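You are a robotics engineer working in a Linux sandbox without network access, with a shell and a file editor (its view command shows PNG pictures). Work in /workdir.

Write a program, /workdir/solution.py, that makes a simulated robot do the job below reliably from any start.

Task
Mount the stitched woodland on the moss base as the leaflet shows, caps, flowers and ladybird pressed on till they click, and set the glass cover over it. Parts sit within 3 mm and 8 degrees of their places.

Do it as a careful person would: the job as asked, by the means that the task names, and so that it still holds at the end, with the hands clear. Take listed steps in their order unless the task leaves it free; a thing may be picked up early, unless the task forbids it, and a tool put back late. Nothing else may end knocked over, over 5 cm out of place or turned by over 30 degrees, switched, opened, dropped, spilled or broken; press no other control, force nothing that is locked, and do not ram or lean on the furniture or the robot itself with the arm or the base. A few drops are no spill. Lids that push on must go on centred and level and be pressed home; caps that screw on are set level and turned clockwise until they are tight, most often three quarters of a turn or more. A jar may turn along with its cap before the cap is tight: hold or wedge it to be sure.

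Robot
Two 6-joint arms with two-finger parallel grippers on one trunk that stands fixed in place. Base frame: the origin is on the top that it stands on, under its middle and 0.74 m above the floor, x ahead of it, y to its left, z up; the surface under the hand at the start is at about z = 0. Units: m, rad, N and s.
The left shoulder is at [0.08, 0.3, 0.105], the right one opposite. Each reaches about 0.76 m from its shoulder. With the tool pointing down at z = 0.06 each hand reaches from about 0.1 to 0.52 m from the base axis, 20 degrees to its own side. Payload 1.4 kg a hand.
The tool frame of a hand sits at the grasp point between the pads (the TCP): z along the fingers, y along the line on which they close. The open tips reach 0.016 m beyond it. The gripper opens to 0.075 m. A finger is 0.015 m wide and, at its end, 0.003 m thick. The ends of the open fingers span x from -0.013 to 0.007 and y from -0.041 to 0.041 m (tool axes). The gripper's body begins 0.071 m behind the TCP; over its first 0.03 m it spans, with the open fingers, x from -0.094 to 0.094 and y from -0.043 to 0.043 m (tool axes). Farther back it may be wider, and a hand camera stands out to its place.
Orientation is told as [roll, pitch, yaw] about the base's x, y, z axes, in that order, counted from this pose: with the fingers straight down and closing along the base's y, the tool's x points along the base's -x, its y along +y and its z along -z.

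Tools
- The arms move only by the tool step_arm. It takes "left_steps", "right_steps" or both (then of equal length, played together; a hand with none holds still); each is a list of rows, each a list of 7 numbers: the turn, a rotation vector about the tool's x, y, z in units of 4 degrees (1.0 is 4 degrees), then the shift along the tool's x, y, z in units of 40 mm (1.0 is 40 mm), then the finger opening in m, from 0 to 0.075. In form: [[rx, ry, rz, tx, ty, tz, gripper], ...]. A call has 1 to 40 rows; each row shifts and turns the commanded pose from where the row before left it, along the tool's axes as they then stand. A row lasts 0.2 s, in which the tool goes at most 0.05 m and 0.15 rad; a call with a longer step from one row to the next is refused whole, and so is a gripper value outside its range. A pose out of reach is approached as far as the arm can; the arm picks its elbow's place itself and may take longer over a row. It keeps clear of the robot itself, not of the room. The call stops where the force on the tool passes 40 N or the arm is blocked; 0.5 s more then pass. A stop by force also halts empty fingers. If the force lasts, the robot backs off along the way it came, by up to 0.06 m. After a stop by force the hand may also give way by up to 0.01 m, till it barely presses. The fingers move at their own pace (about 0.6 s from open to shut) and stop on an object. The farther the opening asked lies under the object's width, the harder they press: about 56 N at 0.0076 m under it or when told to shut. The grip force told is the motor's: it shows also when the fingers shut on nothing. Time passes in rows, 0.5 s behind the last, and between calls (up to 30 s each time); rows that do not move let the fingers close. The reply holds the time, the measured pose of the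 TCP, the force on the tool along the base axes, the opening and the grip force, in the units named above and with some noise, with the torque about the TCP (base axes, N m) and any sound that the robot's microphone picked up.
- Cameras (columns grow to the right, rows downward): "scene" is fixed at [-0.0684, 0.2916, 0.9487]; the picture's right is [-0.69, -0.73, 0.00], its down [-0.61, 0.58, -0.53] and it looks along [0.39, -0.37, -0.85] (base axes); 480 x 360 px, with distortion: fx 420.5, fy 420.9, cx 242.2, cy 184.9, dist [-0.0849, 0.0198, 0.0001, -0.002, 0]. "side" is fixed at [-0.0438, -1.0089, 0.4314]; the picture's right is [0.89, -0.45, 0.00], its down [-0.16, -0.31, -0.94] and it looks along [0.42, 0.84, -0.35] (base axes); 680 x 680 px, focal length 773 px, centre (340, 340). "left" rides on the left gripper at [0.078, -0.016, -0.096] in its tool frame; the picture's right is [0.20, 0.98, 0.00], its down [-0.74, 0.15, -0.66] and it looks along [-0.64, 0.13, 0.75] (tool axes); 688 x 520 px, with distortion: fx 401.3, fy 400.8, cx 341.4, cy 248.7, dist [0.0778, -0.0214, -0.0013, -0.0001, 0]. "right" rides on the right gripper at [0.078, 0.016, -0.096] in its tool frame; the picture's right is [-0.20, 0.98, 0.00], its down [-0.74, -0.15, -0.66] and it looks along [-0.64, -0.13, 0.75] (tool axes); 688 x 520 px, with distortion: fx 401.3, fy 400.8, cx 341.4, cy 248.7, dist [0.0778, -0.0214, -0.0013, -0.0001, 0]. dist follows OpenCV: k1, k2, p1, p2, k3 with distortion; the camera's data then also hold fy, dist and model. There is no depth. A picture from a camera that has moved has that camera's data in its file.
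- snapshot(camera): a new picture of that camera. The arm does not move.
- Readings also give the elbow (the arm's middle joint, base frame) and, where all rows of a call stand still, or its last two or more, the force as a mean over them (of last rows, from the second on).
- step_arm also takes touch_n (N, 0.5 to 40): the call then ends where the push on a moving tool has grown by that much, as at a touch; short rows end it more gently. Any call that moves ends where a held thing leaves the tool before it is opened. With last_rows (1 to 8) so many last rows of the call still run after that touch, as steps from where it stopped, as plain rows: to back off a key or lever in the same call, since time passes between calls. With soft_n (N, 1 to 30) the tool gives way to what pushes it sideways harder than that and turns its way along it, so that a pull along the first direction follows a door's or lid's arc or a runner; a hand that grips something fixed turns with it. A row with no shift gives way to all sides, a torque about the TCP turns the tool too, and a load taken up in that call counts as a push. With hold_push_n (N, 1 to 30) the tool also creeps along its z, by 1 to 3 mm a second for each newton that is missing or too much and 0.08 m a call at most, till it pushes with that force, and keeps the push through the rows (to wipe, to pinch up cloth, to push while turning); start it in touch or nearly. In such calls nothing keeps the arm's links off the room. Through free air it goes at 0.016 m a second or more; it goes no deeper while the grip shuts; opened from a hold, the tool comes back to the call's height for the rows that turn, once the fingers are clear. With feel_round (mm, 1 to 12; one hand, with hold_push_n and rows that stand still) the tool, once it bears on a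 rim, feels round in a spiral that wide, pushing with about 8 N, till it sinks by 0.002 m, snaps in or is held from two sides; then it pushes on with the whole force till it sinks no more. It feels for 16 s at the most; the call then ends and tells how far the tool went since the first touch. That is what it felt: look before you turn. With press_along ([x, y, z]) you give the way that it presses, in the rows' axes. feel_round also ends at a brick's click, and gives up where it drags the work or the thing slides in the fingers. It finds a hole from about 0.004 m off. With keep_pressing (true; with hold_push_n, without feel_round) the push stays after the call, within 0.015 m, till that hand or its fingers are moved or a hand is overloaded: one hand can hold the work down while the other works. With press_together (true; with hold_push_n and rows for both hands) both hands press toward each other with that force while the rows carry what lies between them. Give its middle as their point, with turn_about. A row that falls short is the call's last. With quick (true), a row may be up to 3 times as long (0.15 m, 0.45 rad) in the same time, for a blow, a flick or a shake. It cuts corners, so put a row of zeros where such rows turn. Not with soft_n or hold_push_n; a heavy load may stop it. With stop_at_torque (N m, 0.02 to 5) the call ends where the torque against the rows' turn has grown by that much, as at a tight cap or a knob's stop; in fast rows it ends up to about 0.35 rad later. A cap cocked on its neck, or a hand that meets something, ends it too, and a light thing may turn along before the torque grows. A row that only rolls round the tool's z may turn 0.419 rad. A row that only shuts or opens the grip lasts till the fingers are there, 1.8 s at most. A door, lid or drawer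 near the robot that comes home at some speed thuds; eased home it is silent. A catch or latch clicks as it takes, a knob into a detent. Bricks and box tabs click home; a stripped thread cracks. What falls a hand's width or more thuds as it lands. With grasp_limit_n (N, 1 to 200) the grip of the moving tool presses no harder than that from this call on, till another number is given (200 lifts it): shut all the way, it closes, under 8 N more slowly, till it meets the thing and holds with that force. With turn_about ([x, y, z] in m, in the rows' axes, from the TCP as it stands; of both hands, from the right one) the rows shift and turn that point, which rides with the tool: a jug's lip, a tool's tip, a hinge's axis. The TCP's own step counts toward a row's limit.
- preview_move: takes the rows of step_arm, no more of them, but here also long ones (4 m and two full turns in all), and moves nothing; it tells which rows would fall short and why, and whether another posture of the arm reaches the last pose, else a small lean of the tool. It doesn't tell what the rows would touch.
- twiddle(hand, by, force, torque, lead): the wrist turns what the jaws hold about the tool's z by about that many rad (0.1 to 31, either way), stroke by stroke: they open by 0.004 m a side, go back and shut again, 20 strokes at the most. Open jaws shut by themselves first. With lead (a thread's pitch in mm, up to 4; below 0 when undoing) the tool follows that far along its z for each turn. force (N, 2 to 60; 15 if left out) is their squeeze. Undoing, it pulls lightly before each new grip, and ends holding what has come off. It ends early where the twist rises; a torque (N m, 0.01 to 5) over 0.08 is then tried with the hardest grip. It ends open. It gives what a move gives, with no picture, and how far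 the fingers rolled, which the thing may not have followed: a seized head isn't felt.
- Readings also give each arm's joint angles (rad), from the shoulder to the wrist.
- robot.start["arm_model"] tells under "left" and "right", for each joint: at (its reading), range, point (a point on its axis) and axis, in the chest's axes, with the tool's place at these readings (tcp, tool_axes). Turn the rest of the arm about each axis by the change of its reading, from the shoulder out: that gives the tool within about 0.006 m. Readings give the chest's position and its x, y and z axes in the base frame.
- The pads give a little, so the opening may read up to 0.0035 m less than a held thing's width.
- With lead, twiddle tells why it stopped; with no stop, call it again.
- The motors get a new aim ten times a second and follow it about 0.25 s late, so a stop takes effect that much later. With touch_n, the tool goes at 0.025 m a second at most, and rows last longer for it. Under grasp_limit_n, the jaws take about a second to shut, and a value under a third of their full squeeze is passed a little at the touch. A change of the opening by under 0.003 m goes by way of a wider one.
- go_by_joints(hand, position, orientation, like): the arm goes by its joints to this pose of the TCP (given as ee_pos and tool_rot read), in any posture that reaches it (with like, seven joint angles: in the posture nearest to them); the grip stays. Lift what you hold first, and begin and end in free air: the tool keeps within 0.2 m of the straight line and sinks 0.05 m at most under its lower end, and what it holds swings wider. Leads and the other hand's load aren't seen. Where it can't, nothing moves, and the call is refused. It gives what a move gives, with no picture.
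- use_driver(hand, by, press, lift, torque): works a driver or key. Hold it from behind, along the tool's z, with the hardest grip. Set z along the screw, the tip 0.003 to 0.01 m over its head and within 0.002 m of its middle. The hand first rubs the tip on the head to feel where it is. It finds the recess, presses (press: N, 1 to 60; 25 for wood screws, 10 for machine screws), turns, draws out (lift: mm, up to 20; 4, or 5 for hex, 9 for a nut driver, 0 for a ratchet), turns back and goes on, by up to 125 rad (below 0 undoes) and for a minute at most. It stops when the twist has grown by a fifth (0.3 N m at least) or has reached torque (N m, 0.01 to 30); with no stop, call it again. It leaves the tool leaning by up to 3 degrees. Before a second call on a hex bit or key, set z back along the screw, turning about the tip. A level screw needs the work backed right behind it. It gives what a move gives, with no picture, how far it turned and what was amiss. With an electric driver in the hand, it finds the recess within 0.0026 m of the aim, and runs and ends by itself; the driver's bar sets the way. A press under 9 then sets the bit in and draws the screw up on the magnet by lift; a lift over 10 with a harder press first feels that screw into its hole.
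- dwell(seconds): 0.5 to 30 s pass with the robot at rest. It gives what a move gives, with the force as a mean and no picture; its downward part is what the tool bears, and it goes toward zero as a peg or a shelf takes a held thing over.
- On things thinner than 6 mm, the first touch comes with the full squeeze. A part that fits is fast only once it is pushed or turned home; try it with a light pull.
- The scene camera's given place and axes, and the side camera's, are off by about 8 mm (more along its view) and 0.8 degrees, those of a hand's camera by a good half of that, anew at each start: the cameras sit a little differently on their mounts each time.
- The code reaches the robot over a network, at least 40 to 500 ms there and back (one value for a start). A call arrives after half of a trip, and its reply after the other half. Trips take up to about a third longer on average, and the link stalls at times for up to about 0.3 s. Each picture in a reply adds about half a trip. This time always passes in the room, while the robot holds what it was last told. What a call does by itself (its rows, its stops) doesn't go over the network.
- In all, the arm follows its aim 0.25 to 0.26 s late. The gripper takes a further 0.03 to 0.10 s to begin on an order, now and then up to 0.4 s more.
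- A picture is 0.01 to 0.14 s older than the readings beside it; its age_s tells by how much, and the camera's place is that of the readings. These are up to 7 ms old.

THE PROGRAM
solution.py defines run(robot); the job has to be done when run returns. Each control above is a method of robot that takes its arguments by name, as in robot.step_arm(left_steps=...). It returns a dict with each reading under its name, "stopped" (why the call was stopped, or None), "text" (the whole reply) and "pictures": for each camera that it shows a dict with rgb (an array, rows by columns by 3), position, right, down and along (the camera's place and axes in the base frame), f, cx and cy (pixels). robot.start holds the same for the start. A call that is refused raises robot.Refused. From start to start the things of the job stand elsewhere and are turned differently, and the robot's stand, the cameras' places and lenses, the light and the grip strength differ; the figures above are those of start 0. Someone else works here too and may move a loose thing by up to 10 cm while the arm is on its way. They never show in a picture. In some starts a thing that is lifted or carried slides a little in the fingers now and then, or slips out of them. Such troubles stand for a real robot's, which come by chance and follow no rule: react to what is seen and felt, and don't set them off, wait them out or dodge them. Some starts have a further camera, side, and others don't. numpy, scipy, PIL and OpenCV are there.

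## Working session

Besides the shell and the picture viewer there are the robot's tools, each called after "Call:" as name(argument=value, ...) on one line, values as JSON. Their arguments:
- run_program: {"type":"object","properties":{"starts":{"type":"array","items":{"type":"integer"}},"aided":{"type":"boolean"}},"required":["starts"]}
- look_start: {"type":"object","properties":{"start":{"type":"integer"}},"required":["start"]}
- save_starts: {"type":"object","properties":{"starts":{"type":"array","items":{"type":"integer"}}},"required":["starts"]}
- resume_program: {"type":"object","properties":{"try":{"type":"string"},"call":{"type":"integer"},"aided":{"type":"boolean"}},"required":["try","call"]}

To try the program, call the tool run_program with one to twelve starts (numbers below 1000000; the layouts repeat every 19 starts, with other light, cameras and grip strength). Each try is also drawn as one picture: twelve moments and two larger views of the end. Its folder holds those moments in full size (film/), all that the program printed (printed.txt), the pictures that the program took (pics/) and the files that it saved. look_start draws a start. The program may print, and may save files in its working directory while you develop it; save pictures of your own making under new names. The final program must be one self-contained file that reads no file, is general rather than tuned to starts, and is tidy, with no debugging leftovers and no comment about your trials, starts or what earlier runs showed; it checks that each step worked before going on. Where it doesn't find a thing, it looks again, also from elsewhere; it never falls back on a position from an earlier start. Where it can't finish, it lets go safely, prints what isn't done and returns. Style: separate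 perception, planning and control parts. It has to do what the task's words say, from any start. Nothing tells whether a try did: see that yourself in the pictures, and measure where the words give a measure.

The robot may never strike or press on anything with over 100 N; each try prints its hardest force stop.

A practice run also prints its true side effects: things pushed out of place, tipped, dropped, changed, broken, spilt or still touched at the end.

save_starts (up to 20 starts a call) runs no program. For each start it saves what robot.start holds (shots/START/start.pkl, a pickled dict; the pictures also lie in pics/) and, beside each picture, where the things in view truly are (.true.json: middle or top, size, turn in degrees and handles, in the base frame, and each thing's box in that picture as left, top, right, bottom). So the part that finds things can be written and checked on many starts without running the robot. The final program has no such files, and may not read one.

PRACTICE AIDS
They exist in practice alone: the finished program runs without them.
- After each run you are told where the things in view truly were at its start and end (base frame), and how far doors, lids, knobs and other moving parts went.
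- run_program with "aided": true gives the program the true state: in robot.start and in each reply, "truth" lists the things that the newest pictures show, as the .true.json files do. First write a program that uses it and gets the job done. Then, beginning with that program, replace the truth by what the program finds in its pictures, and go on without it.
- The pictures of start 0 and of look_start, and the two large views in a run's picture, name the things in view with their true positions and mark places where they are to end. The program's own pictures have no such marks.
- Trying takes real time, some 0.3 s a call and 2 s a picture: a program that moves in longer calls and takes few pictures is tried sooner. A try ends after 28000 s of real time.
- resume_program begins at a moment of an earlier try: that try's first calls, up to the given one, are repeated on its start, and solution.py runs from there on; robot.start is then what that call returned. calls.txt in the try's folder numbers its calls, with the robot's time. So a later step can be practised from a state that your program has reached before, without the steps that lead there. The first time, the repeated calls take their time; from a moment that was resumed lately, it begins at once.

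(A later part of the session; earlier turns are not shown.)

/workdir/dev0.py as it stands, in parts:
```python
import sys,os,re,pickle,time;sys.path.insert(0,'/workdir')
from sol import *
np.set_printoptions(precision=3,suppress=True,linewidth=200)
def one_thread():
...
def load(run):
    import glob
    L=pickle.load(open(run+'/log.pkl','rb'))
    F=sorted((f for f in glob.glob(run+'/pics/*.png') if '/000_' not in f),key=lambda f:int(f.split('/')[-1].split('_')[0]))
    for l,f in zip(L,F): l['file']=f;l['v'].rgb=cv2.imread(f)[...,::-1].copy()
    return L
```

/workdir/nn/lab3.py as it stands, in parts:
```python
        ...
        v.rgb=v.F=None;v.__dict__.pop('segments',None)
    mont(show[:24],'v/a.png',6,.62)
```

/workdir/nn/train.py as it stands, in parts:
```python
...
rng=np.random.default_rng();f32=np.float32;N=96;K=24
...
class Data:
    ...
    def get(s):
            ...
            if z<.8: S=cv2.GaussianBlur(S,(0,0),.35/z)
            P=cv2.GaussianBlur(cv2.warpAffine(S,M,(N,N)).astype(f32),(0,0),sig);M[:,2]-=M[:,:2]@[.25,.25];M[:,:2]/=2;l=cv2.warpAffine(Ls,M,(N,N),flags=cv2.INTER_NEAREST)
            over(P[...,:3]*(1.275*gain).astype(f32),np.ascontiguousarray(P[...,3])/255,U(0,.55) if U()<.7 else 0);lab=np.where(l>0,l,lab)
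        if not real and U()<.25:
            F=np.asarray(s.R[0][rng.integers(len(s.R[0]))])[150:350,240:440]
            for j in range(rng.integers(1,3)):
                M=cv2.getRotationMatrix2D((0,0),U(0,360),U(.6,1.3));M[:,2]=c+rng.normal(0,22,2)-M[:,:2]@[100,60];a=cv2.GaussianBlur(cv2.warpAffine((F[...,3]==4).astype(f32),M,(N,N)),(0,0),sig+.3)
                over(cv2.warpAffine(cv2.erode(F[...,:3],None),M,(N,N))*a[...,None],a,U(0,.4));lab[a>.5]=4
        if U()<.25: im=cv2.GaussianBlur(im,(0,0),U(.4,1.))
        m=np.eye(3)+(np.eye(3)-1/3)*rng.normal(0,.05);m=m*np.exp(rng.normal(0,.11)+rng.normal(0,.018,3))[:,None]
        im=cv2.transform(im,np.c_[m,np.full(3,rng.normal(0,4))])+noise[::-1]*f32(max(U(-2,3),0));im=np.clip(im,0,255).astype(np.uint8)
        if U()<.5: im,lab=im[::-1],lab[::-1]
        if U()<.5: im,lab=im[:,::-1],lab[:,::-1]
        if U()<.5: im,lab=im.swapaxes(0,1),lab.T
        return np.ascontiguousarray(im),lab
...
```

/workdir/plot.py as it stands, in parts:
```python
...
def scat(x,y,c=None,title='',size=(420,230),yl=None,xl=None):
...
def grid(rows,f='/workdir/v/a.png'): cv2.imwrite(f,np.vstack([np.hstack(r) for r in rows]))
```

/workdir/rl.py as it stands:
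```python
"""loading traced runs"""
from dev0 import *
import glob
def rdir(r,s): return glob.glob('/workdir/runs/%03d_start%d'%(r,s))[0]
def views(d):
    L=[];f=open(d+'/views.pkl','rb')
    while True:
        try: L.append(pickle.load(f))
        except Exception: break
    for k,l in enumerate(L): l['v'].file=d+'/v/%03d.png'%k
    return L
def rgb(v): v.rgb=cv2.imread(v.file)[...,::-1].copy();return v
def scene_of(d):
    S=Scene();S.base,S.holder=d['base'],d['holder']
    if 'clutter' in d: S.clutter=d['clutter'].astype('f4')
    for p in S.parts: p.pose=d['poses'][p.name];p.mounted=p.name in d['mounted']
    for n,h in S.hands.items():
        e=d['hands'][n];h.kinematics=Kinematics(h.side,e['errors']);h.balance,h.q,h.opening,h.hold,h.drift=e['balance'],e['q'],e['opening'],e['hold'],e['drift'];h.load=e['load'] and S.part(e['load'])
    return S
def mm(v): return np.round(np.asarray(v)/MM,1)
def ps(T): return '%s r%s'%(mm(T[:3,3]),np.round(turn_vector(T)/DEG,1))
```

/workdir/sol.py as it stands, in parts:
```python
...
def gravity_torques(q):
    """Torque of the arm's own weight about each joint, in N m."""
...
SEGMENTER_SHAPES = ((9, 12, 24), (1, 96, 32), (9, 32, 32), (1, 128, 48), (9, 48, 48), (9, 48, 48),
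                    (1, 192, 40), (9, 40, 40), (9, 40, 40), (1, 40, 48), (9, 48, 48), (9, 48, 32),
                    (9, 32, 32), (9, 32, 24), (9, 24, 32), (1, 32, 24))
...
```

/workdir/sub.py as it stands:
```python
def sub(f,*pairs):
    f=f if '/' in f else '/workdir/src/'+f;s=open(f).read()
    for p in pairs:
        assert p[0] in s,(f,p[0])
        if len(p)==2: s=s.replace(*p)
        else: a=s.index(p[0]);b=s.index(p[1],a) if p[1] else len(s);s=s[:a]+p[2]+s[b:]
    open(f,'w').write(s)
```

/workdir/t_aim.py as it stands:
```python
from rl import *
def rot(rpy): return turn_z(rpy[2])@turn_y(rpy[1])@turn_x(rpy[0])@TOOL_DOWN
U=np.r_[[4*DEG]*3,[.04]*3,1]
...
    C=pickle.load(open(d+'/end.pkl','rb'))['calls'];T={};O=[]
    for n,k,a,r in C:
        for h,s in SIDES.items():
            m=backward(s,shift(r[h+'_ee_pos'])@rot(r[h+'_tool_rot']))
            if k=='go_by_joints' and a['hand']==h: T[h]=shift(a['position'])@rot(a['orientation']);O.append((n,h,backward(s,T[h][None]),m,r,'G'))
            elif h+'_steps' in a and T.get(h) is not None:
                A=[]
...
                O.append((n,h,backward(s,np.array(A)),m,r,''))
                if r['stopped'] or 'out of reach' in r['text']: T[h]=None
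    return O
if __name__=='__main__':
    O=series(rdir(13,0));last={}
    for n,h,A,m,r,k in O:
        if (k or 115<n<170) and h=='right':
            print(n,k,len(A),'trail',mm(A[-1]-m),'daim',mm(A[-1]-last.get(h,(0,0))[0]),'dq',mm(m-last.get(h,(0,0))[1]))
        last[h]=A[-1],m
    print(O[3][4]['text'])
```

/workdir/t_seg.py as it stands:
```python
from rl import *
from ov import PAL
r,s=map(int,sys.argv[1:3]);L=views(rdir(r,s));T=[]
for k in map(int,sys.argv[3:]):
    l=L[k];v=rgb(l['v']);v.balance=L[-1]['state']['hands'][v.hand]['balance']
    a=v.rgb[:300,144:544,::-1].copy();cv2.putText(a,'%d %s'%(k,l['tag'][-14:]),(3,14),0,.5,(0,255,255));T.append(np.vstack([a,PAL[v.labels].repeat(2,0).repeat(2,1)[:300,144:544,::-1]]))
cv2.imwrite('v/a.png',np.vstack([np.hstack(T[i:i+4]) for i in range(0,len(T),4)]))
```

View /workdir/v/a.png

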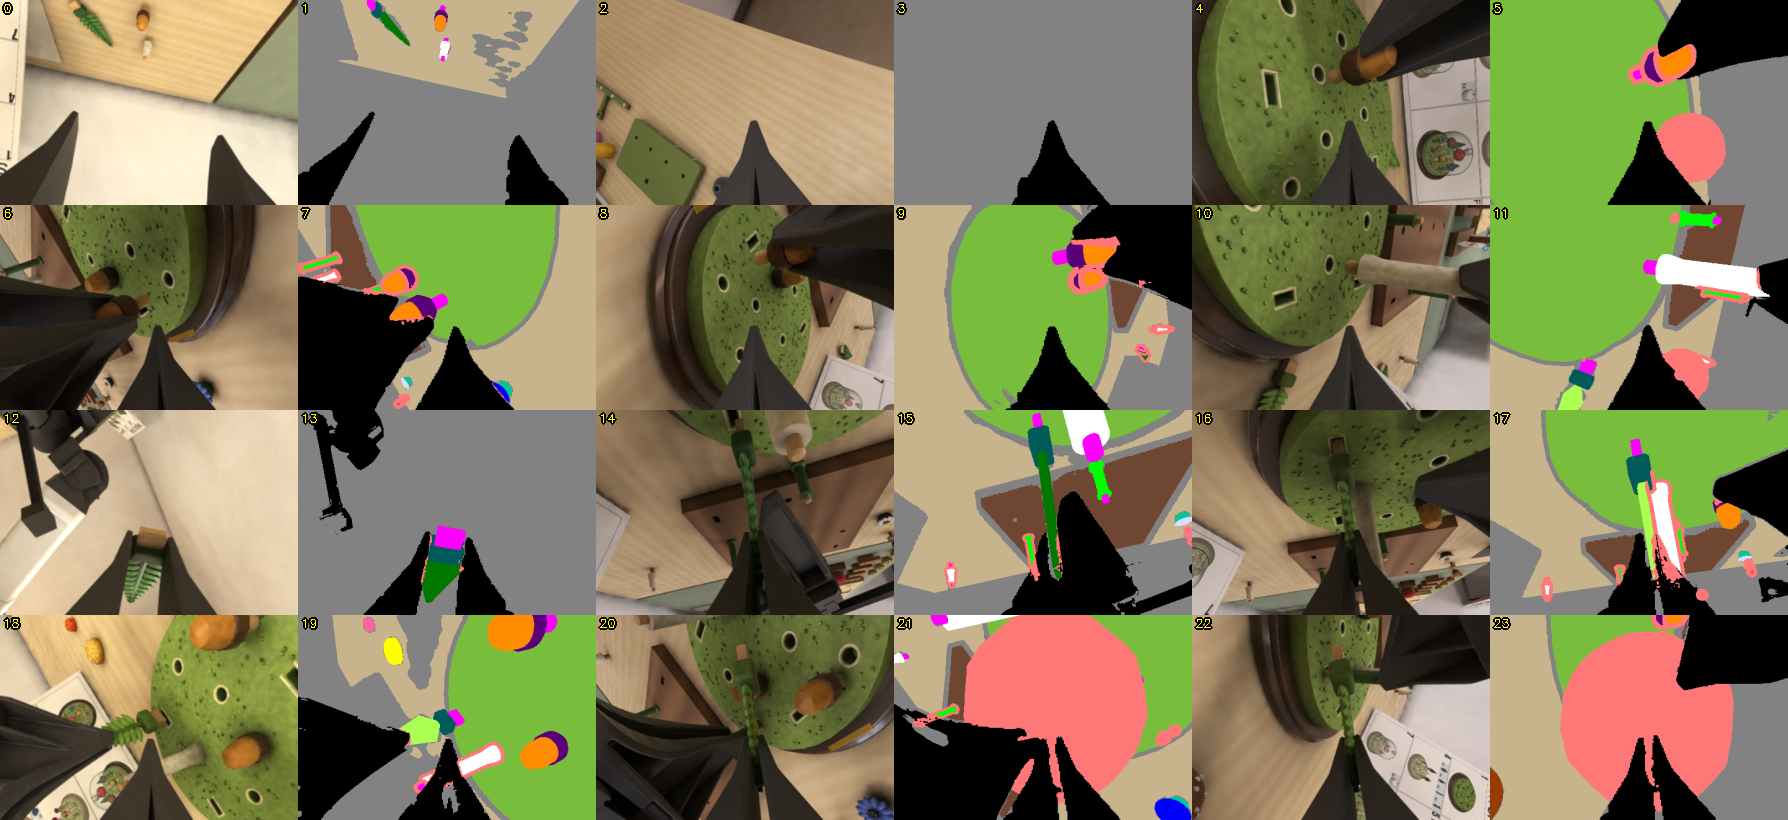

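```bash
cd /workdir && python3 - <<'E'
from sub import sub
sub('/workdir/dev0.py',("from sol import *\n","""if 'SOLDIR' in os.environ: sys.path.insert(0,os.environ['SOLDIR'])
from sol import *
if 'WEIGHTS' in os.environ:
    import sol;_W=pickle.load(open(os.environ['WEIGHTS'],'rb'));_W=[(_W[i][:-1].reshape(s),_W[i][-1]) for i,s in zip([0,1,2,3,4,11,5,6,12,7,13,8,14,9,10,15],SEGMENTER_SHAPES)];sol.segmenter_layers=lambda:_W
"""))
sub('/workdir/nn/train.py',("        if U()<.25: im=cv2.GaussianBlur(im,(0,0),U(.4,1.))\n","""        if U()<.3 and im.mean()>50: im=im*cv2.resize(np.exp(-U(0,.6)-U(0,.5)*rng.random((3,3,1))).astype(f32)**np.array([U(.9,1.05),U(.9,1),U(1,1.2)],f32),(N,N),interpolation=cv2.INTER_CUBIC)
        if U()<.25: im=cv2.GaussianBlur(im,(0,0),U(.4,1.))
"""))
E
mkdir -p frozen1 && cp sol.py frozen1/ && for s in 0 2 3; do cp cache/$s.pkl runs/013_start$s/cache.pkl; done
cat > nn/chain1.sh <<'E'
cd /workdir; export SOLDIR=/workdir/frozen1 THR=13
python3 nn/lab3.py nn/real3c.u8 13 0 170
cat nn/real3[abc].u8 > nn/real3.u8; rm nn/real3[abc].u8
python3 nn/train.py nn/w4a.pkl 3500 .002 nn/w3.pkl nn/real2.u8:1 nn/real3.u8:1.3
rm nn/real3.u8
for a in "3 230" "2 170" "0 170"; do WEIGHTS=nn/w4a.pkl python3 nn/lab3.py nn/real3.u8 13 $a; done
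python3 nn/train.py nn/w4.pkl 9000 .002 nn/w4a.pkl nn/real2.u8:1 nn/real3.u8:1.1
E
sed -i "s#mont(show\[:24\],'v/a.png'#mont(show[:24],'v/lab.png'#" nn/lab3.py
grep -h "train.py" -r /tmp/bash_jobs.*/*/cmd 2>/dev/null | head -3; ls tmp/*.log; tail -3 tmp/*.log
nohup setsid bash nn/chain1.sh > tmp/chain1.log 2>&1 &
```

```text
tmp/l3.log
tmp/lab1.log
tmp/train1.log
tmp/train2.log
tmp/train3.logtail: option used in invalid context -- 3
```

```bash
cd /workdir && tail -n 3 tmp/train3.log; cat t_aim5.py; sed -n 1,60p runs/013_start3/calls.txt | cut -c1-220 | tail -n 12; python3 - <<'E'
import pickle
d=pickle.load(open('/workdir/runs/013_start3/end.pkl','rb'))
for c in d['calls'][300:302]: print(c[0],c[1],str(c[2])[:300]);print(c[3]['text'])
E
```

```text
11500 2650 0.2017
11750 2723 0.2049
12000 2784 0.2004
from t_aim import *
FORTH=Arm.TRAIL_FORTH;BACK=Arm.TRAIL_BACK
U=np.r_[[4*DEG]*3,[.04]*3,1]
from scipy.spatial.transform import Rotation as Rot
def mk(g):
    def f(r):
        r=r*U;r[:,3:6]=r[:,3:6].round(4);r[:,:3]=g(r[:,:3]);return r/U
    return f
H=dict(none=mk(lambda v:v),d3=mk(lambda v:v.round(3)),d4=mk(lambda v:v.round(4)),deg2=mk(lambda v:(v/DEG).round(2)*DEG),
 eul4=mk(lambda v:Rot.from_euler('xyz',Rot.from_rotvec(v).as_euler('xyz').round(4)).as_rotvec()))
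for name,f in H.items():
    E=[]
    for s in(0,2,3):
        OO=series(rdir(13,s),f)
        for h in SIDES:
            O=[o for o in OO if o[1]==h]
            for p,o in zip(O,O[1:]):
                n,_,A,m,r,k=o;A=np.vstack([p[2][-1:],A]);d=A[-1]-A[max(0,len(A)-9)]
                if len(A)>14 and not k: E.append(np.where(abs(d)>.03,A[-1]-m-np.where(d>0,FORTH,BACK),np.nan))
    print(name,mm(np.nanmean(np.minimum(abs(np.array(E)),.03),0)))
49 81.5 s step_arm
50 81.5 s snapshot
51 84.5 s step_arm
52 84.6 s snapshot
53 90.2 s step_arm
54 90.3 s snapshot
55 93.3 s step_arm
56 93.3 s snapshot
57 96.3 s step_arm
58 96.4 s snapshot
59 99.4 s step_arm
60 99.5 s snapshot
465 step_arm {'left_steps': [[0.4659813666809355, -0.16027505549886253, -0.005397049067294004, -0.08906425267342227, -0.13599346275190818, 0.29079725960975683, 0.0], [0.09424458757227831, 0.12517642268869494, -0.013063592729510685, -0.037041987615071825, -0.0158544238584888, 0.10417386628249438, 0.0], [0.0215535
clock: 829.5
left_ee_pos: [0.255, -0.0611, 0.0686]
left_tool_rot: [0.031, 0.215, -3.107]
left_contact_force: [0.0, -1.7, 5.8]
left_moment: [0.09, 0.03, -0.01]
left_width: 0.0178
left_grasp_force: 60.0
left_joint angles: [1.257, 0.403, 0.0, 1.618, 1.03, 1.768, -1.864]
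left_elbow: [0.0981, 0.1818, 0.3479]
right_ee_pos: [0.2949, -0.116, 0.1233]
right_tool_rot: [0.367, -0.644, 1.501]
right_contact_force: [0.2, -0.6, 0.1]
right_moment: [0.02, 0.03, -0.03]
right_width: 0.0
right_grasp_force: 44.6
right_joint angles: [0.398, 0.19, 0.0, 1.688, 1.354, 0.848, -1.26]
right_elbow: [0.1239, -0.273, 0.3638]
left joints allow a turn about the tool's z of: [0.175, -1.745]
chest position: [0.0002, 0.0, 0.105]
chest axes: [[1.0, 0.0, 0.0], [0.0, 1.0, 0.0], [0.0, 0.0, 1.0]]
468 step_arm {'left_steps': [[-0.5038218970672659, 0.011548891211011205, 0.03289884664951703, 0.1483429448104298, 0.12518453349545966, -0.5445260104350346, 0.0], [-0.17676019509986493, -0.15463451950655815, -0.018203475144293248, 0.06160302714971477, 0.010037356745056306, -0.14927973510981554, 0.0], [-0.07044638
clock: 831.6
left_ee_pos: [0.2559, -0.0611, 0.0729]
left_tool_rot: [0.04, 0.192, -3.11]
left_contact_force: [-0.6, -0.3, -2.5]
left_moment: [-0.02, -0.07, 0.04]
left_width: 0.0178
left_grasp_force: 60.4
left_joint angles: [1.244, 0.396, 0.0, 1.604, 1.047, 1.742, -1.878]
left_elbow: [0.0989, 0.1838, 0.349]
right_ee_pos: [0.2948, -0.116, 0.1232]
right_tool_rot: [0.367, -0.643, 1.501]
right_contact_force: [-0.3, -0.1, 0.7]
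right_moment: [0.05, 0.05, 0.0]
right_width: 0.0
right_grasp_force: 43.8
right_joint angles: [0.398, 0.19, 0.0, 1.688, 1.354, 0.848, -1.26]
right_elbow: [0.1239, -0.273, 0.3638]
left joints allow a turn about the tool's z of: [0.0, -1.92]
chest position: [0.0002, 0.0, 0.105]
chest axes: [[1.0, 0.0, 0.0], [0.0, 1.0, 0.0], [0.0, 0.0, 1.0]]
```

```bash
cd /workdir && cat > t_mv.py <<'E'
from rl import *
import lib0
def moves(L,name):
    last={}
    for k,(T,info) in enumerate(L):
        cnt={}
        for t in T or []:
            key=(t['name'],t['size'][2]);same=[u for u in T if (u['name'],u['size'][2])==key]
            P=last.setdefault(key,[]);c=np.array(t['centre'])
            if len(P)>=(2 if 'acorn' in key[0] else 1) and min(norm(c-p) for p in P)>.012 and abs(c[2]-P[0][2])<.004: print(name,k,info,key,P[-1],'->',c,t['tilt'])
            if not P or min(norm(c-p) for p in P)>.004: P.append(c)
for s in (0,2,3): moves([(l['truth'],(l['n'],l['tag'])) for l in views(rdir(13,s))],'13/%d'%s)
for d in sorted(glob.glob('runs/01[12]*')):
    L=pickle.load(open(d+'/log.pkl','rb'));moves([(l['truth'],(l['n'],l['tag'])) for l in L],d)
E
python3 t_mv.py; ls runs/006_start1 | head; grep -h -A14 "> hand_over" runs/013_start0/trace.txt | cut -c1-5,19-150 | head -90
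```

```text
13/0 303 (929, '/hand_over') ('tall fern', 0.099) [ 0.366 -0.084  0.098] -> [ 0.419 -0.025  0.005] 93
13/0 345 (1147, '/set_down') ('toadstool cap', 0.018) [ 0.458 -0.288  0.025] -> [0.119 0.032 0.009] 0
13/0 346 (1151, '/pick') ('toadstool cap', 0.018) [0.119 0.032 0.009] -> [0.076 0.076 0.009] 0
13/0 381 (1268, '/pick') ('flower head', 0.017) [0.087 0.076 0.095] -> [0.083 0.074 0.009] 0
13/0 399 (1330, '/pick') ('toadstool cap', 0.018) [0.361 0.296 0.216] -> [0.411 0.344 0.009] 0
13/2 86 (209, '/mount') ('glass cover', 0.181) [ 0.248 -0.399  0.091] -> [ 0.308 -0.435  0.091] 0
13/3 198 (608, '/pick') ('stitched snail', 0.036) [0.249 0.067 0.248] -> [0.266 0.121 0.014] 136
runs/011_start0 3 (21, 'stitched acorn') ('glass cover', 0.181) [ 0.243 -0.502  0.091] -> [ 0.298 -0.427  0.091] 0
runs/011_start0 34 (116, 'toadstool cap') ('glass cover', 0.181) [ 0.298 -0.427  0.091] -> [ 0.281 -0.419  0.091] 0
runs/011_start1 39 (134, 'flower head') ('moss base', 0.034) [0.313 0.246 0.017] -> [0.336 0.282 0.017] 0
calls.txt
film
film.png
log.pkl
pics
printed.txt
solution.py
 866  > hand_over left
 868   travel left [-0.05  0.31  1.41  0.94 -0.72 -1.61] miss [ 1.8 -3.6 -3.9]
 870   look left #286
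 870   measure_load left 0.37 hold-grip [-2.2  2.2  7.1] r[-2.   0.1  1.9]
 872   travel right [ 1.08  0.33  1.84 -0.81 -1.    0.22] miss [-0.7  3.7  3.5]
 873   look right #287
 873   > close_on ('right', 'tall fern', '4/81/-70')
 874    glide right miss [-4.6  5.5 -0.4] F[-2.9 -4.  -2.2] w20.7 
 881    settle right miss [-3.4  3.8 -0.3]
 882    = F[-2.5 -2.4 -0.3] w4.8
 882   > let_go left
 885    glide left miss [ 0.7 -2.3 -4.1] F[ 0.  -0.8 -1.7] w27.5 
 886   look right #288
 886   measure_load right 0.00 hold-grip [-1.6 -0.   3.5] r[0. 0. 0.]
 886  plan tall fern cost 2.0 right 4/81/-70 
--
 926  > hand_over left
 927   travel left [-0.16  0.03  1.5   0.71 -0.43 -1.28] miss [ 2.2  4.1 -2.3]
 929   look left #303
 929   measure_load left 0.31 hold-grip [ 6.1  1.4 -4.3] r[-1.6 25.9 -5.2]
 930   travel right [0.68 0.13 1.34 0.51 0.2  0.65] miss [-4.6  3.4 -5.4]
 931   look right #304
 931   > close_on ('right', 'short fern', '4/63/10')
 932    glide right miss [-4.3  5.3 -6.1] F[-3.6 -3.8 -3.5] w20.1 
 939    settle right miss [-2.9  3.2  0. ]
 942    glide right miss [-3.5  6.3  1.4] F[3.7 3.3 3.4] w17.0 
 942    X close_on Lost the right hand did not get hold of the short fern
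 942   X hand_over Lost the right hand did not get hold of the short fern
 942  > recover the right hand did not get hold of the short fern
 942  plan short fern cost 5.5 left 20/9/74 takers
 942  > hand_over left
 943   travel right [-0.8  -0.3   1.35  1.3   0.    0.  ] miss [-0.3  5.3  2.5]
 944   travel left [-0.33  0.24  1.93  0.01 -0.62 -1.01] miss [2.6 2.5 4.6]
 946   look left #305
 946   measure_load left 0.40 hold-grip [ 6.2  0.8 -5.4] r[-2.1 25.1 -4.9]
 947   travel right [0.59 0.01 1.9  0.29 0.15 0.69] miss [-4.   3.6  1.1]
 948   look right #306
 948   > close_on ('right', 'short fern', '4/50/40')
 949    glide right miss [-6.8  5.2 -2. ] F[-3.3 -3.6 -1.9] w21.1 
 956    settle right miss [-2.8  4.1 -0.7]
 959    glide right miss [-2.2  8.3  3. ] F[3.1 2.3 0.9] w17.0 
 959    X close_on Lost the right hand did not get hold of the short fern
 959   X hand_over Lost the right hand did not get hold of the short fern
 959  > recover the right hand did not get hold of the short fern
 959  plan short fern cost 5.5 left 20/9/75 takers
 959  > hand_over left
 960   travel right [-0.8  -0.3   1.35  1.3   0.    0.  ] miss [0.1 6.6 0.4]
 961   travel left [-0.59  0.19  1.58  0.43 -0.07 -0.99] miss [ 2.8  2.2 -4.2]
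 963   look left #307
 963   measure_load left 0.39 hold-grip [ 4.9  0.1 -6. ] r[-3.1 20.  -3.3]
 964   travel right [ 0.25 -0.16  2.25 -0.19  0.74  0.65] miss [-1.8  5.7  0.9]
 965   look right #308
 965   > close_on ('right', 'short fern', '4/50/40')
 966    glide right miss [-7.6  6.  -1.1] F[-4.6 -2.5 -0.3] w20.7 
 973    settle right miss [-3.4  5.   1.7]
 976    glide right miss [-2.2  6.7  3.8] F[4.2 1.3 0.1] w17.0 
 976    X close_on Lost the right hand did not get hold of the short fern
 976   X hand_over Lost the right hand did not get hold of the short fern
 976  > recover the right hand did not get hold of the short fern
 976  plan short fern cost 5.3 left 20/10/80 takers
 976  > hand_over left
 977   travel left [-0.61  0.06  1.56  0.88 -0.62 -1.51] miss [ 5.5  0.8 -1.3]
 979   look left #309
 979   measure_load left 0.32 hold-grip [ 4.6  0.2 -5.8] r[-3.9 21.1 -3.2]
 981   travel right [ 1.52 -0.27  2.    0.89 -1.13 -1.36] miss [-3.6  6.7 -1.6]
 982   look right #310
 982   > close_on ('right', 'short fern', '4/50/20')
 983    glide right miss [-4.3  7.3 -0.4] F[-1.9  0.   1.3] w21.1 
 990    settle right miss [-4.9  6.8  0.1]
 993    glide right miss [-3.9  4.7 -1.2] F[ 1.6 -0.5 -2.7] w17.0 
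 993    X close_on Lost the right hand did not get hold of the short fern
 993   X hand_over Lost the right hand did not get hold of the short fern
 993  > recover the right hand did not get hold of the short fern
 993  plan short fern cost 5.4 left 20/10/79 takers
 993  > hand_over left
 994   travel left [-0.62  0.31  1.85 -0.64 -0.09 -1.1 ] miss [1.9 2.8 6.1]
 996   look left #311
 996   measure_load left 0.39 hold-grip [ 4.9  0.3 -3.8] r[-3.  23.1 -3.5]
 998   travel right [ 0.18 -0.25  2.19 -0.21  0.55  0.1 ] miss [-2.3  7.9  7.4]
 999   look right #312
 999   > close_on ('right', 'short fern', '4/50/30')
1000    glide right miss [-5.7  7.  -7.6] F[-3.8 -1.9 -1.1] w21.1 
1007    settle right miss [-3.6  5.5 -3.8]
1010    glide right miss [-2.8  7.3  7.1] F[2.6 1.7 1. ] w17.0 
1010    X close_on Lost the right hand did not get hold of the short fern
1010   X hand_over Lost the right hand did not get hold of the short fern
1010  > recover the right hand did not get hold of the short fern
1010  plan short fern cost 5.4 left 20/10/77 takers
1010  > hand_over left
1011   travel left [-0.33 -0.07  1.96  0.32 -0.31 -1.07] miss [ 2.4 -2.4  1.9]Traceback (most recent call last):
  File "/workdir/t_mv.py", line 14, in <module>
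    L=pickle.load(open(d+'/log.pkl','rb'));moves([(l['truth'],(l['n'],l['tag'])) for l in L],d)
                  ~~~~^^^^^^^^^^^^^^^^^^^
FileNotFoundError: [Errno 2] No such file or directory: 'runs/011_start5/log.pkl'
```

```bash
cd /workdir && cat > t_w.py <<'E'
from rl import *
for s in (0,2,3):
    d=rdir(13,s);C=pickle.load(open(d+'/end.pkl','rb'))['calls'];out=[]
    for line in open(d+'/trace.txt'):
        if '> close_on' in line:
            n=int(line[:4]);h,p,g=eval(line.split('close_on')[1])
            c=next(c for c in C if c[0]>n and h+'_steps' in c[2] and c[2][h+'_steps'][-1][6]==0);out.append('%s %s w%.1f f%.0f'%(p,g,c[3][h+'_width']/MM,c[3][h+'_grasp_force']))
    print(s,' | '.join(out))
E
python3 t_w.py; python3 t_seg.py 13 0 286 287 288 303 304 306 310 312; cat tmp/chain1.log
```

```text
0 inner acorn 19/21/-10 w18.0 f56 | outer acorn 19/22/0 w18.0 f56 | snail 13/27/-20 w13.3 f56 | short stalk 13/31/-20 w11.9 f56 | medium stalk 13/51/-20 w11.6 f56 | tall fern 20/16/60 w19.0 f56 | tall fern 4/81/-70 w4.8 f56 | short fern 20/16/100 w19.0 f56 | short fern 4/63/10 w0.0 f42 | short fern 4/50/40 w0.0 f43 | short fern 4/50/40 w0.0 f43 | short fern 4/50/20 w0.0 f43 | short fern 4/50/30 w0.0 f43 | short fern 4/50/30 w0.0 f43 | short stem 13/39/-10 w11.6 f56 | tall stem 9/54/30 w8.5 f56 | yellow cap 34/7/-30 w32.6 f57 | yellow cap 34/7/180 w32.3 f57 | yellow cap 34/7/-30 w15.3 f56 | yellow cap 34/7/-30 w33.0 f56 | white flower 28/11/-10 w28.2 f56 | brown cap 42/7/-50 w40.5 f56 | blue flower 28/11/10 w28.6 f56
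2 inner acorn 16/31/10 w15.6 f59 | outer acorn 19/21/-10 w17.9 f59 | tall stalk 13/73/-20 w11.3 f58 | tall fern 20/16/-110 w19.1 f59 | tall fern 4/81/-30 w4.3 f59 | short fern 20/16/-110 w19.1 f59 | short fern 4/63/-30 w4.7 f59 | short stem 13/39/-20 w11.3 f59 | tall stem 9/54/30 w8.2 f59
3 inner acorn 19/21/-10 w17.8 f60 | inner acorn 19/21/10 w18.2 f60 | outer acorn 19/21/-10 w17.8 f60 | snail 13/27/0 w13.3 f60 | snail 14/5/-160 w0.0 f46 | snail 14/5/-160 w0.0 f45 | snail 14/5/-160 w0.0 f46 | snail 14/5/-160 w0.0 f44 | snail 14/5/-160 w9.8 f60 | short stalk 13/31/-10 w11.5 f60 | medium stalk 13/51/-10 w11.5 f60 | tall stalk 13/73/-20 w11.5 f60 | tall fern 20/16/70 w19.6 f60 | tall fern 4/81/-60 w0.0 f46 | tall fern 4/81/-60 w4.2 f60 | short fern 20/16/100 w18.9 f60 | short fern 4/63/-30 w4.6 f60 | short stem 9/28/40 w8.0 f60 | tall stem 9/54/30 w8.0 f59 | yellow cap 34/7/-20 w32.9 f60
nohup: failed to run command 'setsid': No such file or directory
```

View /workdir/v/a.png

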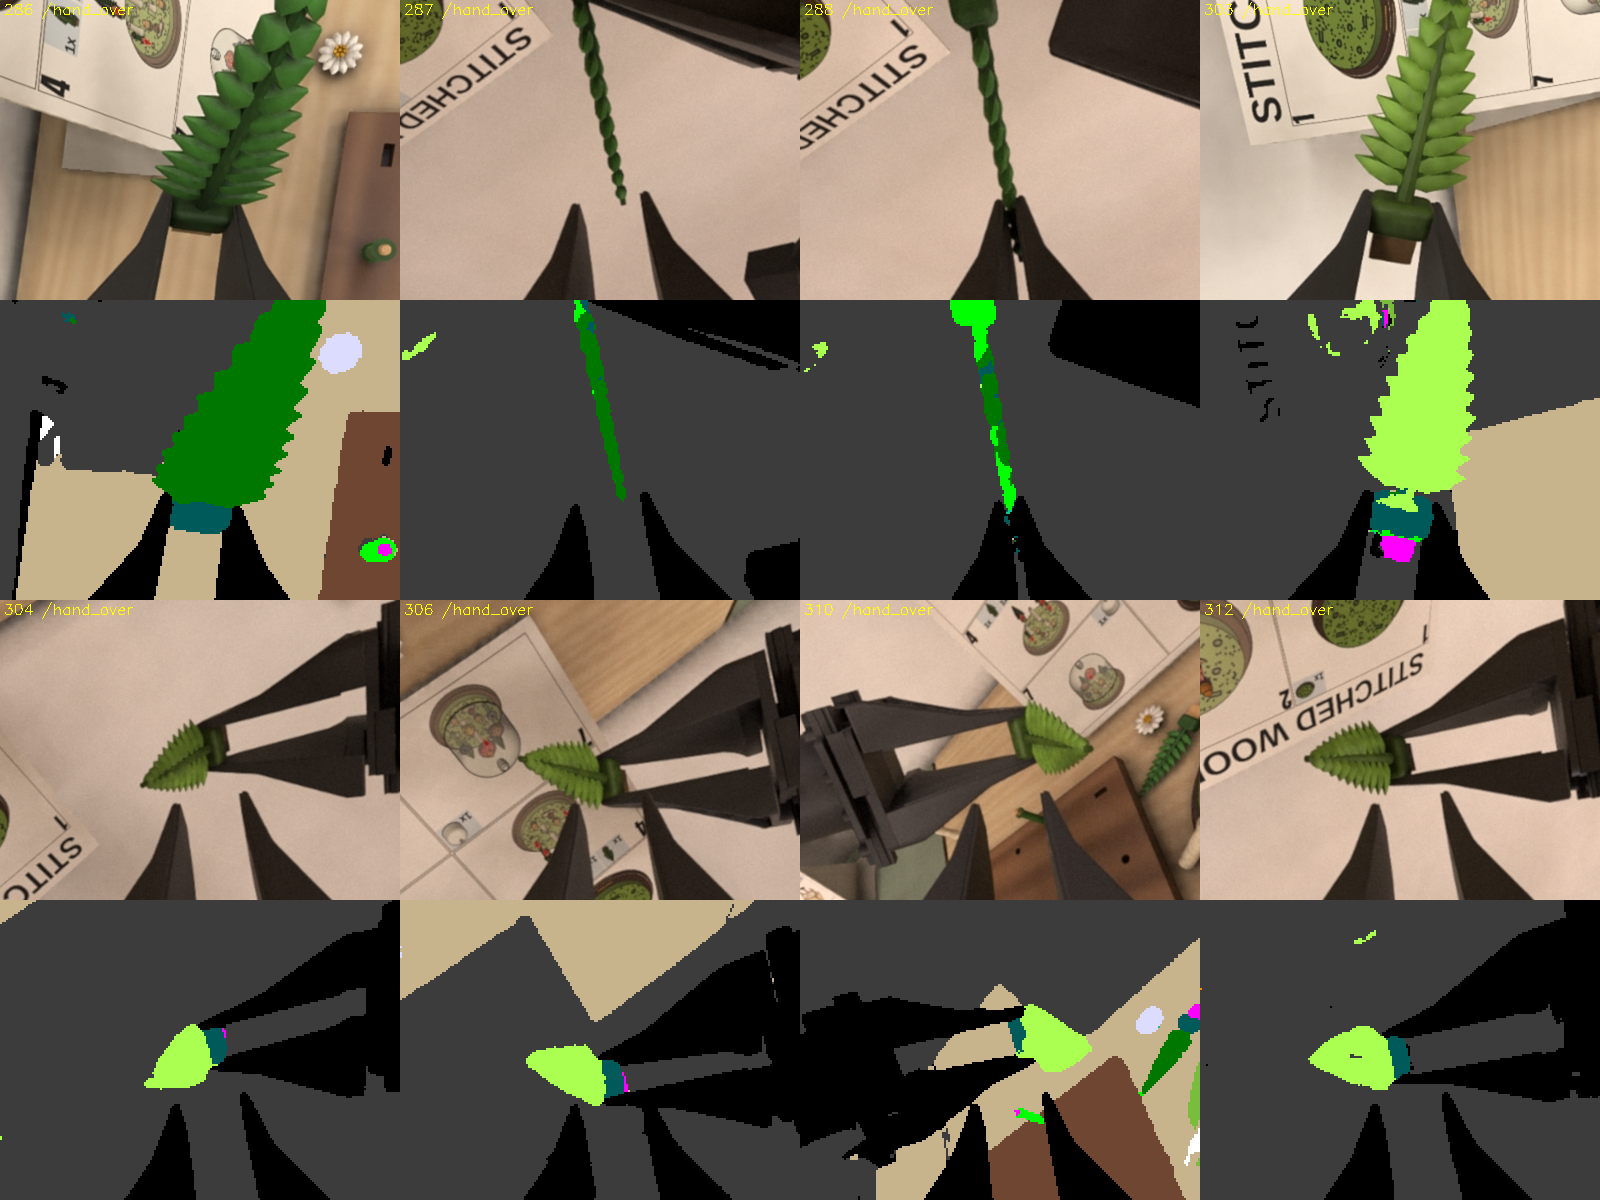

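```bash
cd /workdir && (nohup bash nn/chain1.sh > tmp/chain1.log 2>&1 &) ; sleep 1; cat t_aim.py; cat fake.py; cat t_route.py
```

```text
from rl import *
def rot(rpy): return turn_z(rpy[2])@turn_y(rpy[1])@turn_x(rpy[0])@TOOL_DOWN
U=np.r_[[4*DEG]*3,[.04]*3,1]
def series(d,f=lambda r:(r*U).round(4)/U):
    C=pickle.load(open(d+'/end.pkl','rb'))['calls'];T={};O=[]
    for n,k,a,r in C:
        for h,s in SIDES.items():
            m=backward(s,shift(r[h+'_ee_pos'])@rot(r[h+'_tool_rot']))
            if k=='go_by_joints' and a['hand']==h: T[h]=shift(a['position'])@rot(a['orientation']);O.append((n,h,backward(s,T[h][None]),m,r,'G'))
            elif h+'_steps' in a and T.get(h) is not None:
                A=[]
                for row in f(np.array(a[h+"_steps"])): T[h]=T[h]@shift(row[3:6]*.04)@turn(row[:3]*4*DEG);A.append(T[h])
                O.append((n,h,backward(s,np.array(A)),m,r,''))
                if r['stopped'] or 'out of reach' in r['text']: T[h]=None
    return O
if __name__=='__main__':
    O=series(rdir(13,0));last={}
    for n,h,A,m,r,k in O:
        if (k or 115<n<170) and h=='right':
            print(n,k,len(A),'trail',mm(A[-1]-m),'daim',mm(A[-1]-last.get(h,(0,0))[0]),'dq',mm(m-last.get(h,(0,0))[1]))
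        last[h]=A[-1],m
    print(O[3][4]['text'])
"""kinematic stand-in for the robot, to catch crashes early"""
from sol import *
class Fake:
    class Refused(Exception): pass
    def __init__(s):
        s.T={h:forward(k,np.array([0,.433,1.33,1.386,0,0])) for h,k in SIDES.items()};s.g={h:.075 for h in SIDES};s.start=s.rep();s.rows=0
    def rep(s):
        from scipy.spatial.transform import Rotation as Rot
        r={'stopped':None,'text':''}
        for h in SIDES: r[h+'_ee_pos']=s.T[h][:3,3].copy();r[h+'_tool_rot']=Rot.from_matrix((s.T[h]@TOOL_DOWN)[:3,:3]).as_euler('xyz');r[h+'_width']=s.g[h]
        return r
    def step_arm(s,**k):
        for h in SIDES:
            for r in k.get(h+'_steps',[]):
                r=np.array(r);assert norm(r[:3])*4*DEG<=.15 and norm(r[3:6])*.04<=.05,r
                s.T[h]=s.T[h]@shift(r[3:6]*.04)@turn(r[:3]*4*DEG);s.g[h]=r[6];s.rows+=1
        return s.rep()
    def go_by_joints(s,**k): return s.rep()
    def dwell(s,**k): return s.rep()
    def snapshot(s,camera):
        T=s.T[camera]@CAMERA_MOUNT[SIDES[camera]]
        return {'pictures':{camera:dict(rgb=np.zeros((520,688,3),np.uint8),position=T[:3,3],right=T[:3,0],down=T[:3,1],along=T[:3,2],f=401,cx=341,cy=248)}}
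from dev0 import *
def getscene(n):
    d=pickle.load(open('/workdir/tmp/scene%d.pkl'%n,'rb'));S=Scene();S.base=d['base'];S.holder=d['holder'];H=d['H'];H[:25]=0;H=np.minimum(H,leaflet_slope(H>0));H[93:]=.45;S.set_clutter(H)
    for h in SIDES: S.hands[h].kinematics=d['arms'][h];S.hands[h].q=np.array([.7*SIDES[h],-.3,1.35,1.3,0,0])
    for p,k in zip(S.parts,KIT): p.pose=d['poses'].get(p.name);p.shape=k.shape
    return S
KIT=make_kit()
def gs(g): return '%d/%d/%d'%(g.width/MM,apply(g.pose,Z*.011)[2]/MM+.5,np.round(np.arctan2(g.pose[2,0],-g.pose[2,2])/DEG))
if __name__=='__main__':
  for n in map(int,sys.argv[1:]):
    S=getscene(n);rng=np.random.default_rng(0);t=time.process_time();print(n,end=': ')
    for p in S.parts:
        if p.pose is not None:
            P=RoutePlanner(S,p,rng);r=P.plan()
            if r.cost==np.inf: print('\n ',p.name,'INF',np.array([P.costs(h,x,P.grips).min() for x in(p.pose,S.seat(p)) for h in S.hands.values()]).round(1),p.middle.round(2),'alone %.1f'%RoutePlanner(S,p,rng,S.parts[S.parts.index(p):]).plan().cost,end='; ')
            elif r.cost>4: print(p.name,r.hand.name[0],'hand' if r.takers else 'set' if r.spot is not None else '',gs(r.grip),'%.1f'%r.cost,end='; ')
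        p.pose=S.seat(p)
    print('cpu %.0f'%(time.process_time()-t))
```

```bash
cd /workdir && cat plot.py; cat > t_aim6.py <<'E'
from t_aim import *
from plot import *
def f(r):
    r=r*U;r[:,3:6]=r[:,3:6].round(4);r[:,:3]=(r[:,:3]/DEG).round(2)*DEG;return r/U
ims=[]
for s in(0,2,3):
    OO=series(rdir(13,s),f);R=[]
    for hi,h in enumerate(SIDES):
        O=[o for o in OO if o[1]==h];since=0
        for p,o in zip(O,O[1:]):
            n,_,A,m,r,k=o;since=0 if k else since+len(A);A=np.vstack([p[2][-1:],A]);d=A[-1]-A[max(0,len(A)-9)]
            if len(A)>10 and not k and abs(A[-1]-A[-3]).max()<1e-6: R.append(np.r_[np.where(abs(d)>.03,A[-1]-m,np.nan),gravity_torques(m),hi,since])
    R=np.array(R);print(len(R))
    for j in range(6):
        k=~np.isnan(R[:,j]);ims.append(scat(R[k,13] if j in(0,5) else R[k,6+j],R[k,j]/MM,R[k,12].astype(int),title='s%d j%d'%(s,j+1)))
grid(ims,'v/a.png',6)
E
python3 t_aim6.py
```

```text
import numpy as np,cv2
COL=[(200,0,0),(0,0,220),(0,150,0),(0,150,200),(150,0,150),(90,90,90)]
def scat(x,y,c=None,title='',size=(420,230),yl=None,xl=None):
    W,H=size;im=np.full((H,W,3),255,np.uint8);x=np.asarray(x,float);y=np.asarray(y,float)
    xl=xl or(np.nanmin(x),np.nanmax(x)+1e-9);yl=yl or(np.nanmin(y),np.nanmax(y)+1e-9)
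    px=lambda v:int(35+(W-40)*(v-xl[0])/(xl[1]-xl[0]));py=lambda v:int(H-15-(H-20)*(v-yl[0])/(yl[1]-yl[0]))
    for t in np.linspace(*yl,5): cv2.line(im,(35,py(t)),(W,py(t)),(220,)*3);cv2.putText(im,'%.3g'%t,(0,py(t)+5),0,.35,(0,0,0))
    for t in np.linspace(*xl,5): cv2.line(im,(px(t),0),(px(t),H-15),(220,)*3);cv2.putText(im,'%.3g'%t,(px(t)-18,H-3),0,.35,(0,0,0))
    for i in range(len(x)):
        if np.isfinite(x[i]+y[i]): cv2.circle(im,(px(x[i]),py(np.clip(y[i],*yl))),1,COL[0 if c is None else int(c[i])],-1)
    cv2.putText(im,title,(45,14),0,.45,(0,0,0));return im
def grid(rows,f='/workdir/v/a.png'): cv2.imwrite(f,np.vstack([np.hstack(r) for r in rows]))
197
130
203Traceback (most recent call last):
  File "/workdir/t_aim6.py", line 16, in <module>
    grid(ims,'v/a.png',6)
    ~~~~^^^^^^^^^^^^^^^^^
TypeError: grid() takes from 1 to 2 positional arguments but 3 were given
```

```bash
cd /workdir && sed -i "s#^grid(.*#grid([ims[j::6] for j in range(6)])#" t_aim6.py && python3 t_aim6.py
```

```text
197
130
203
```

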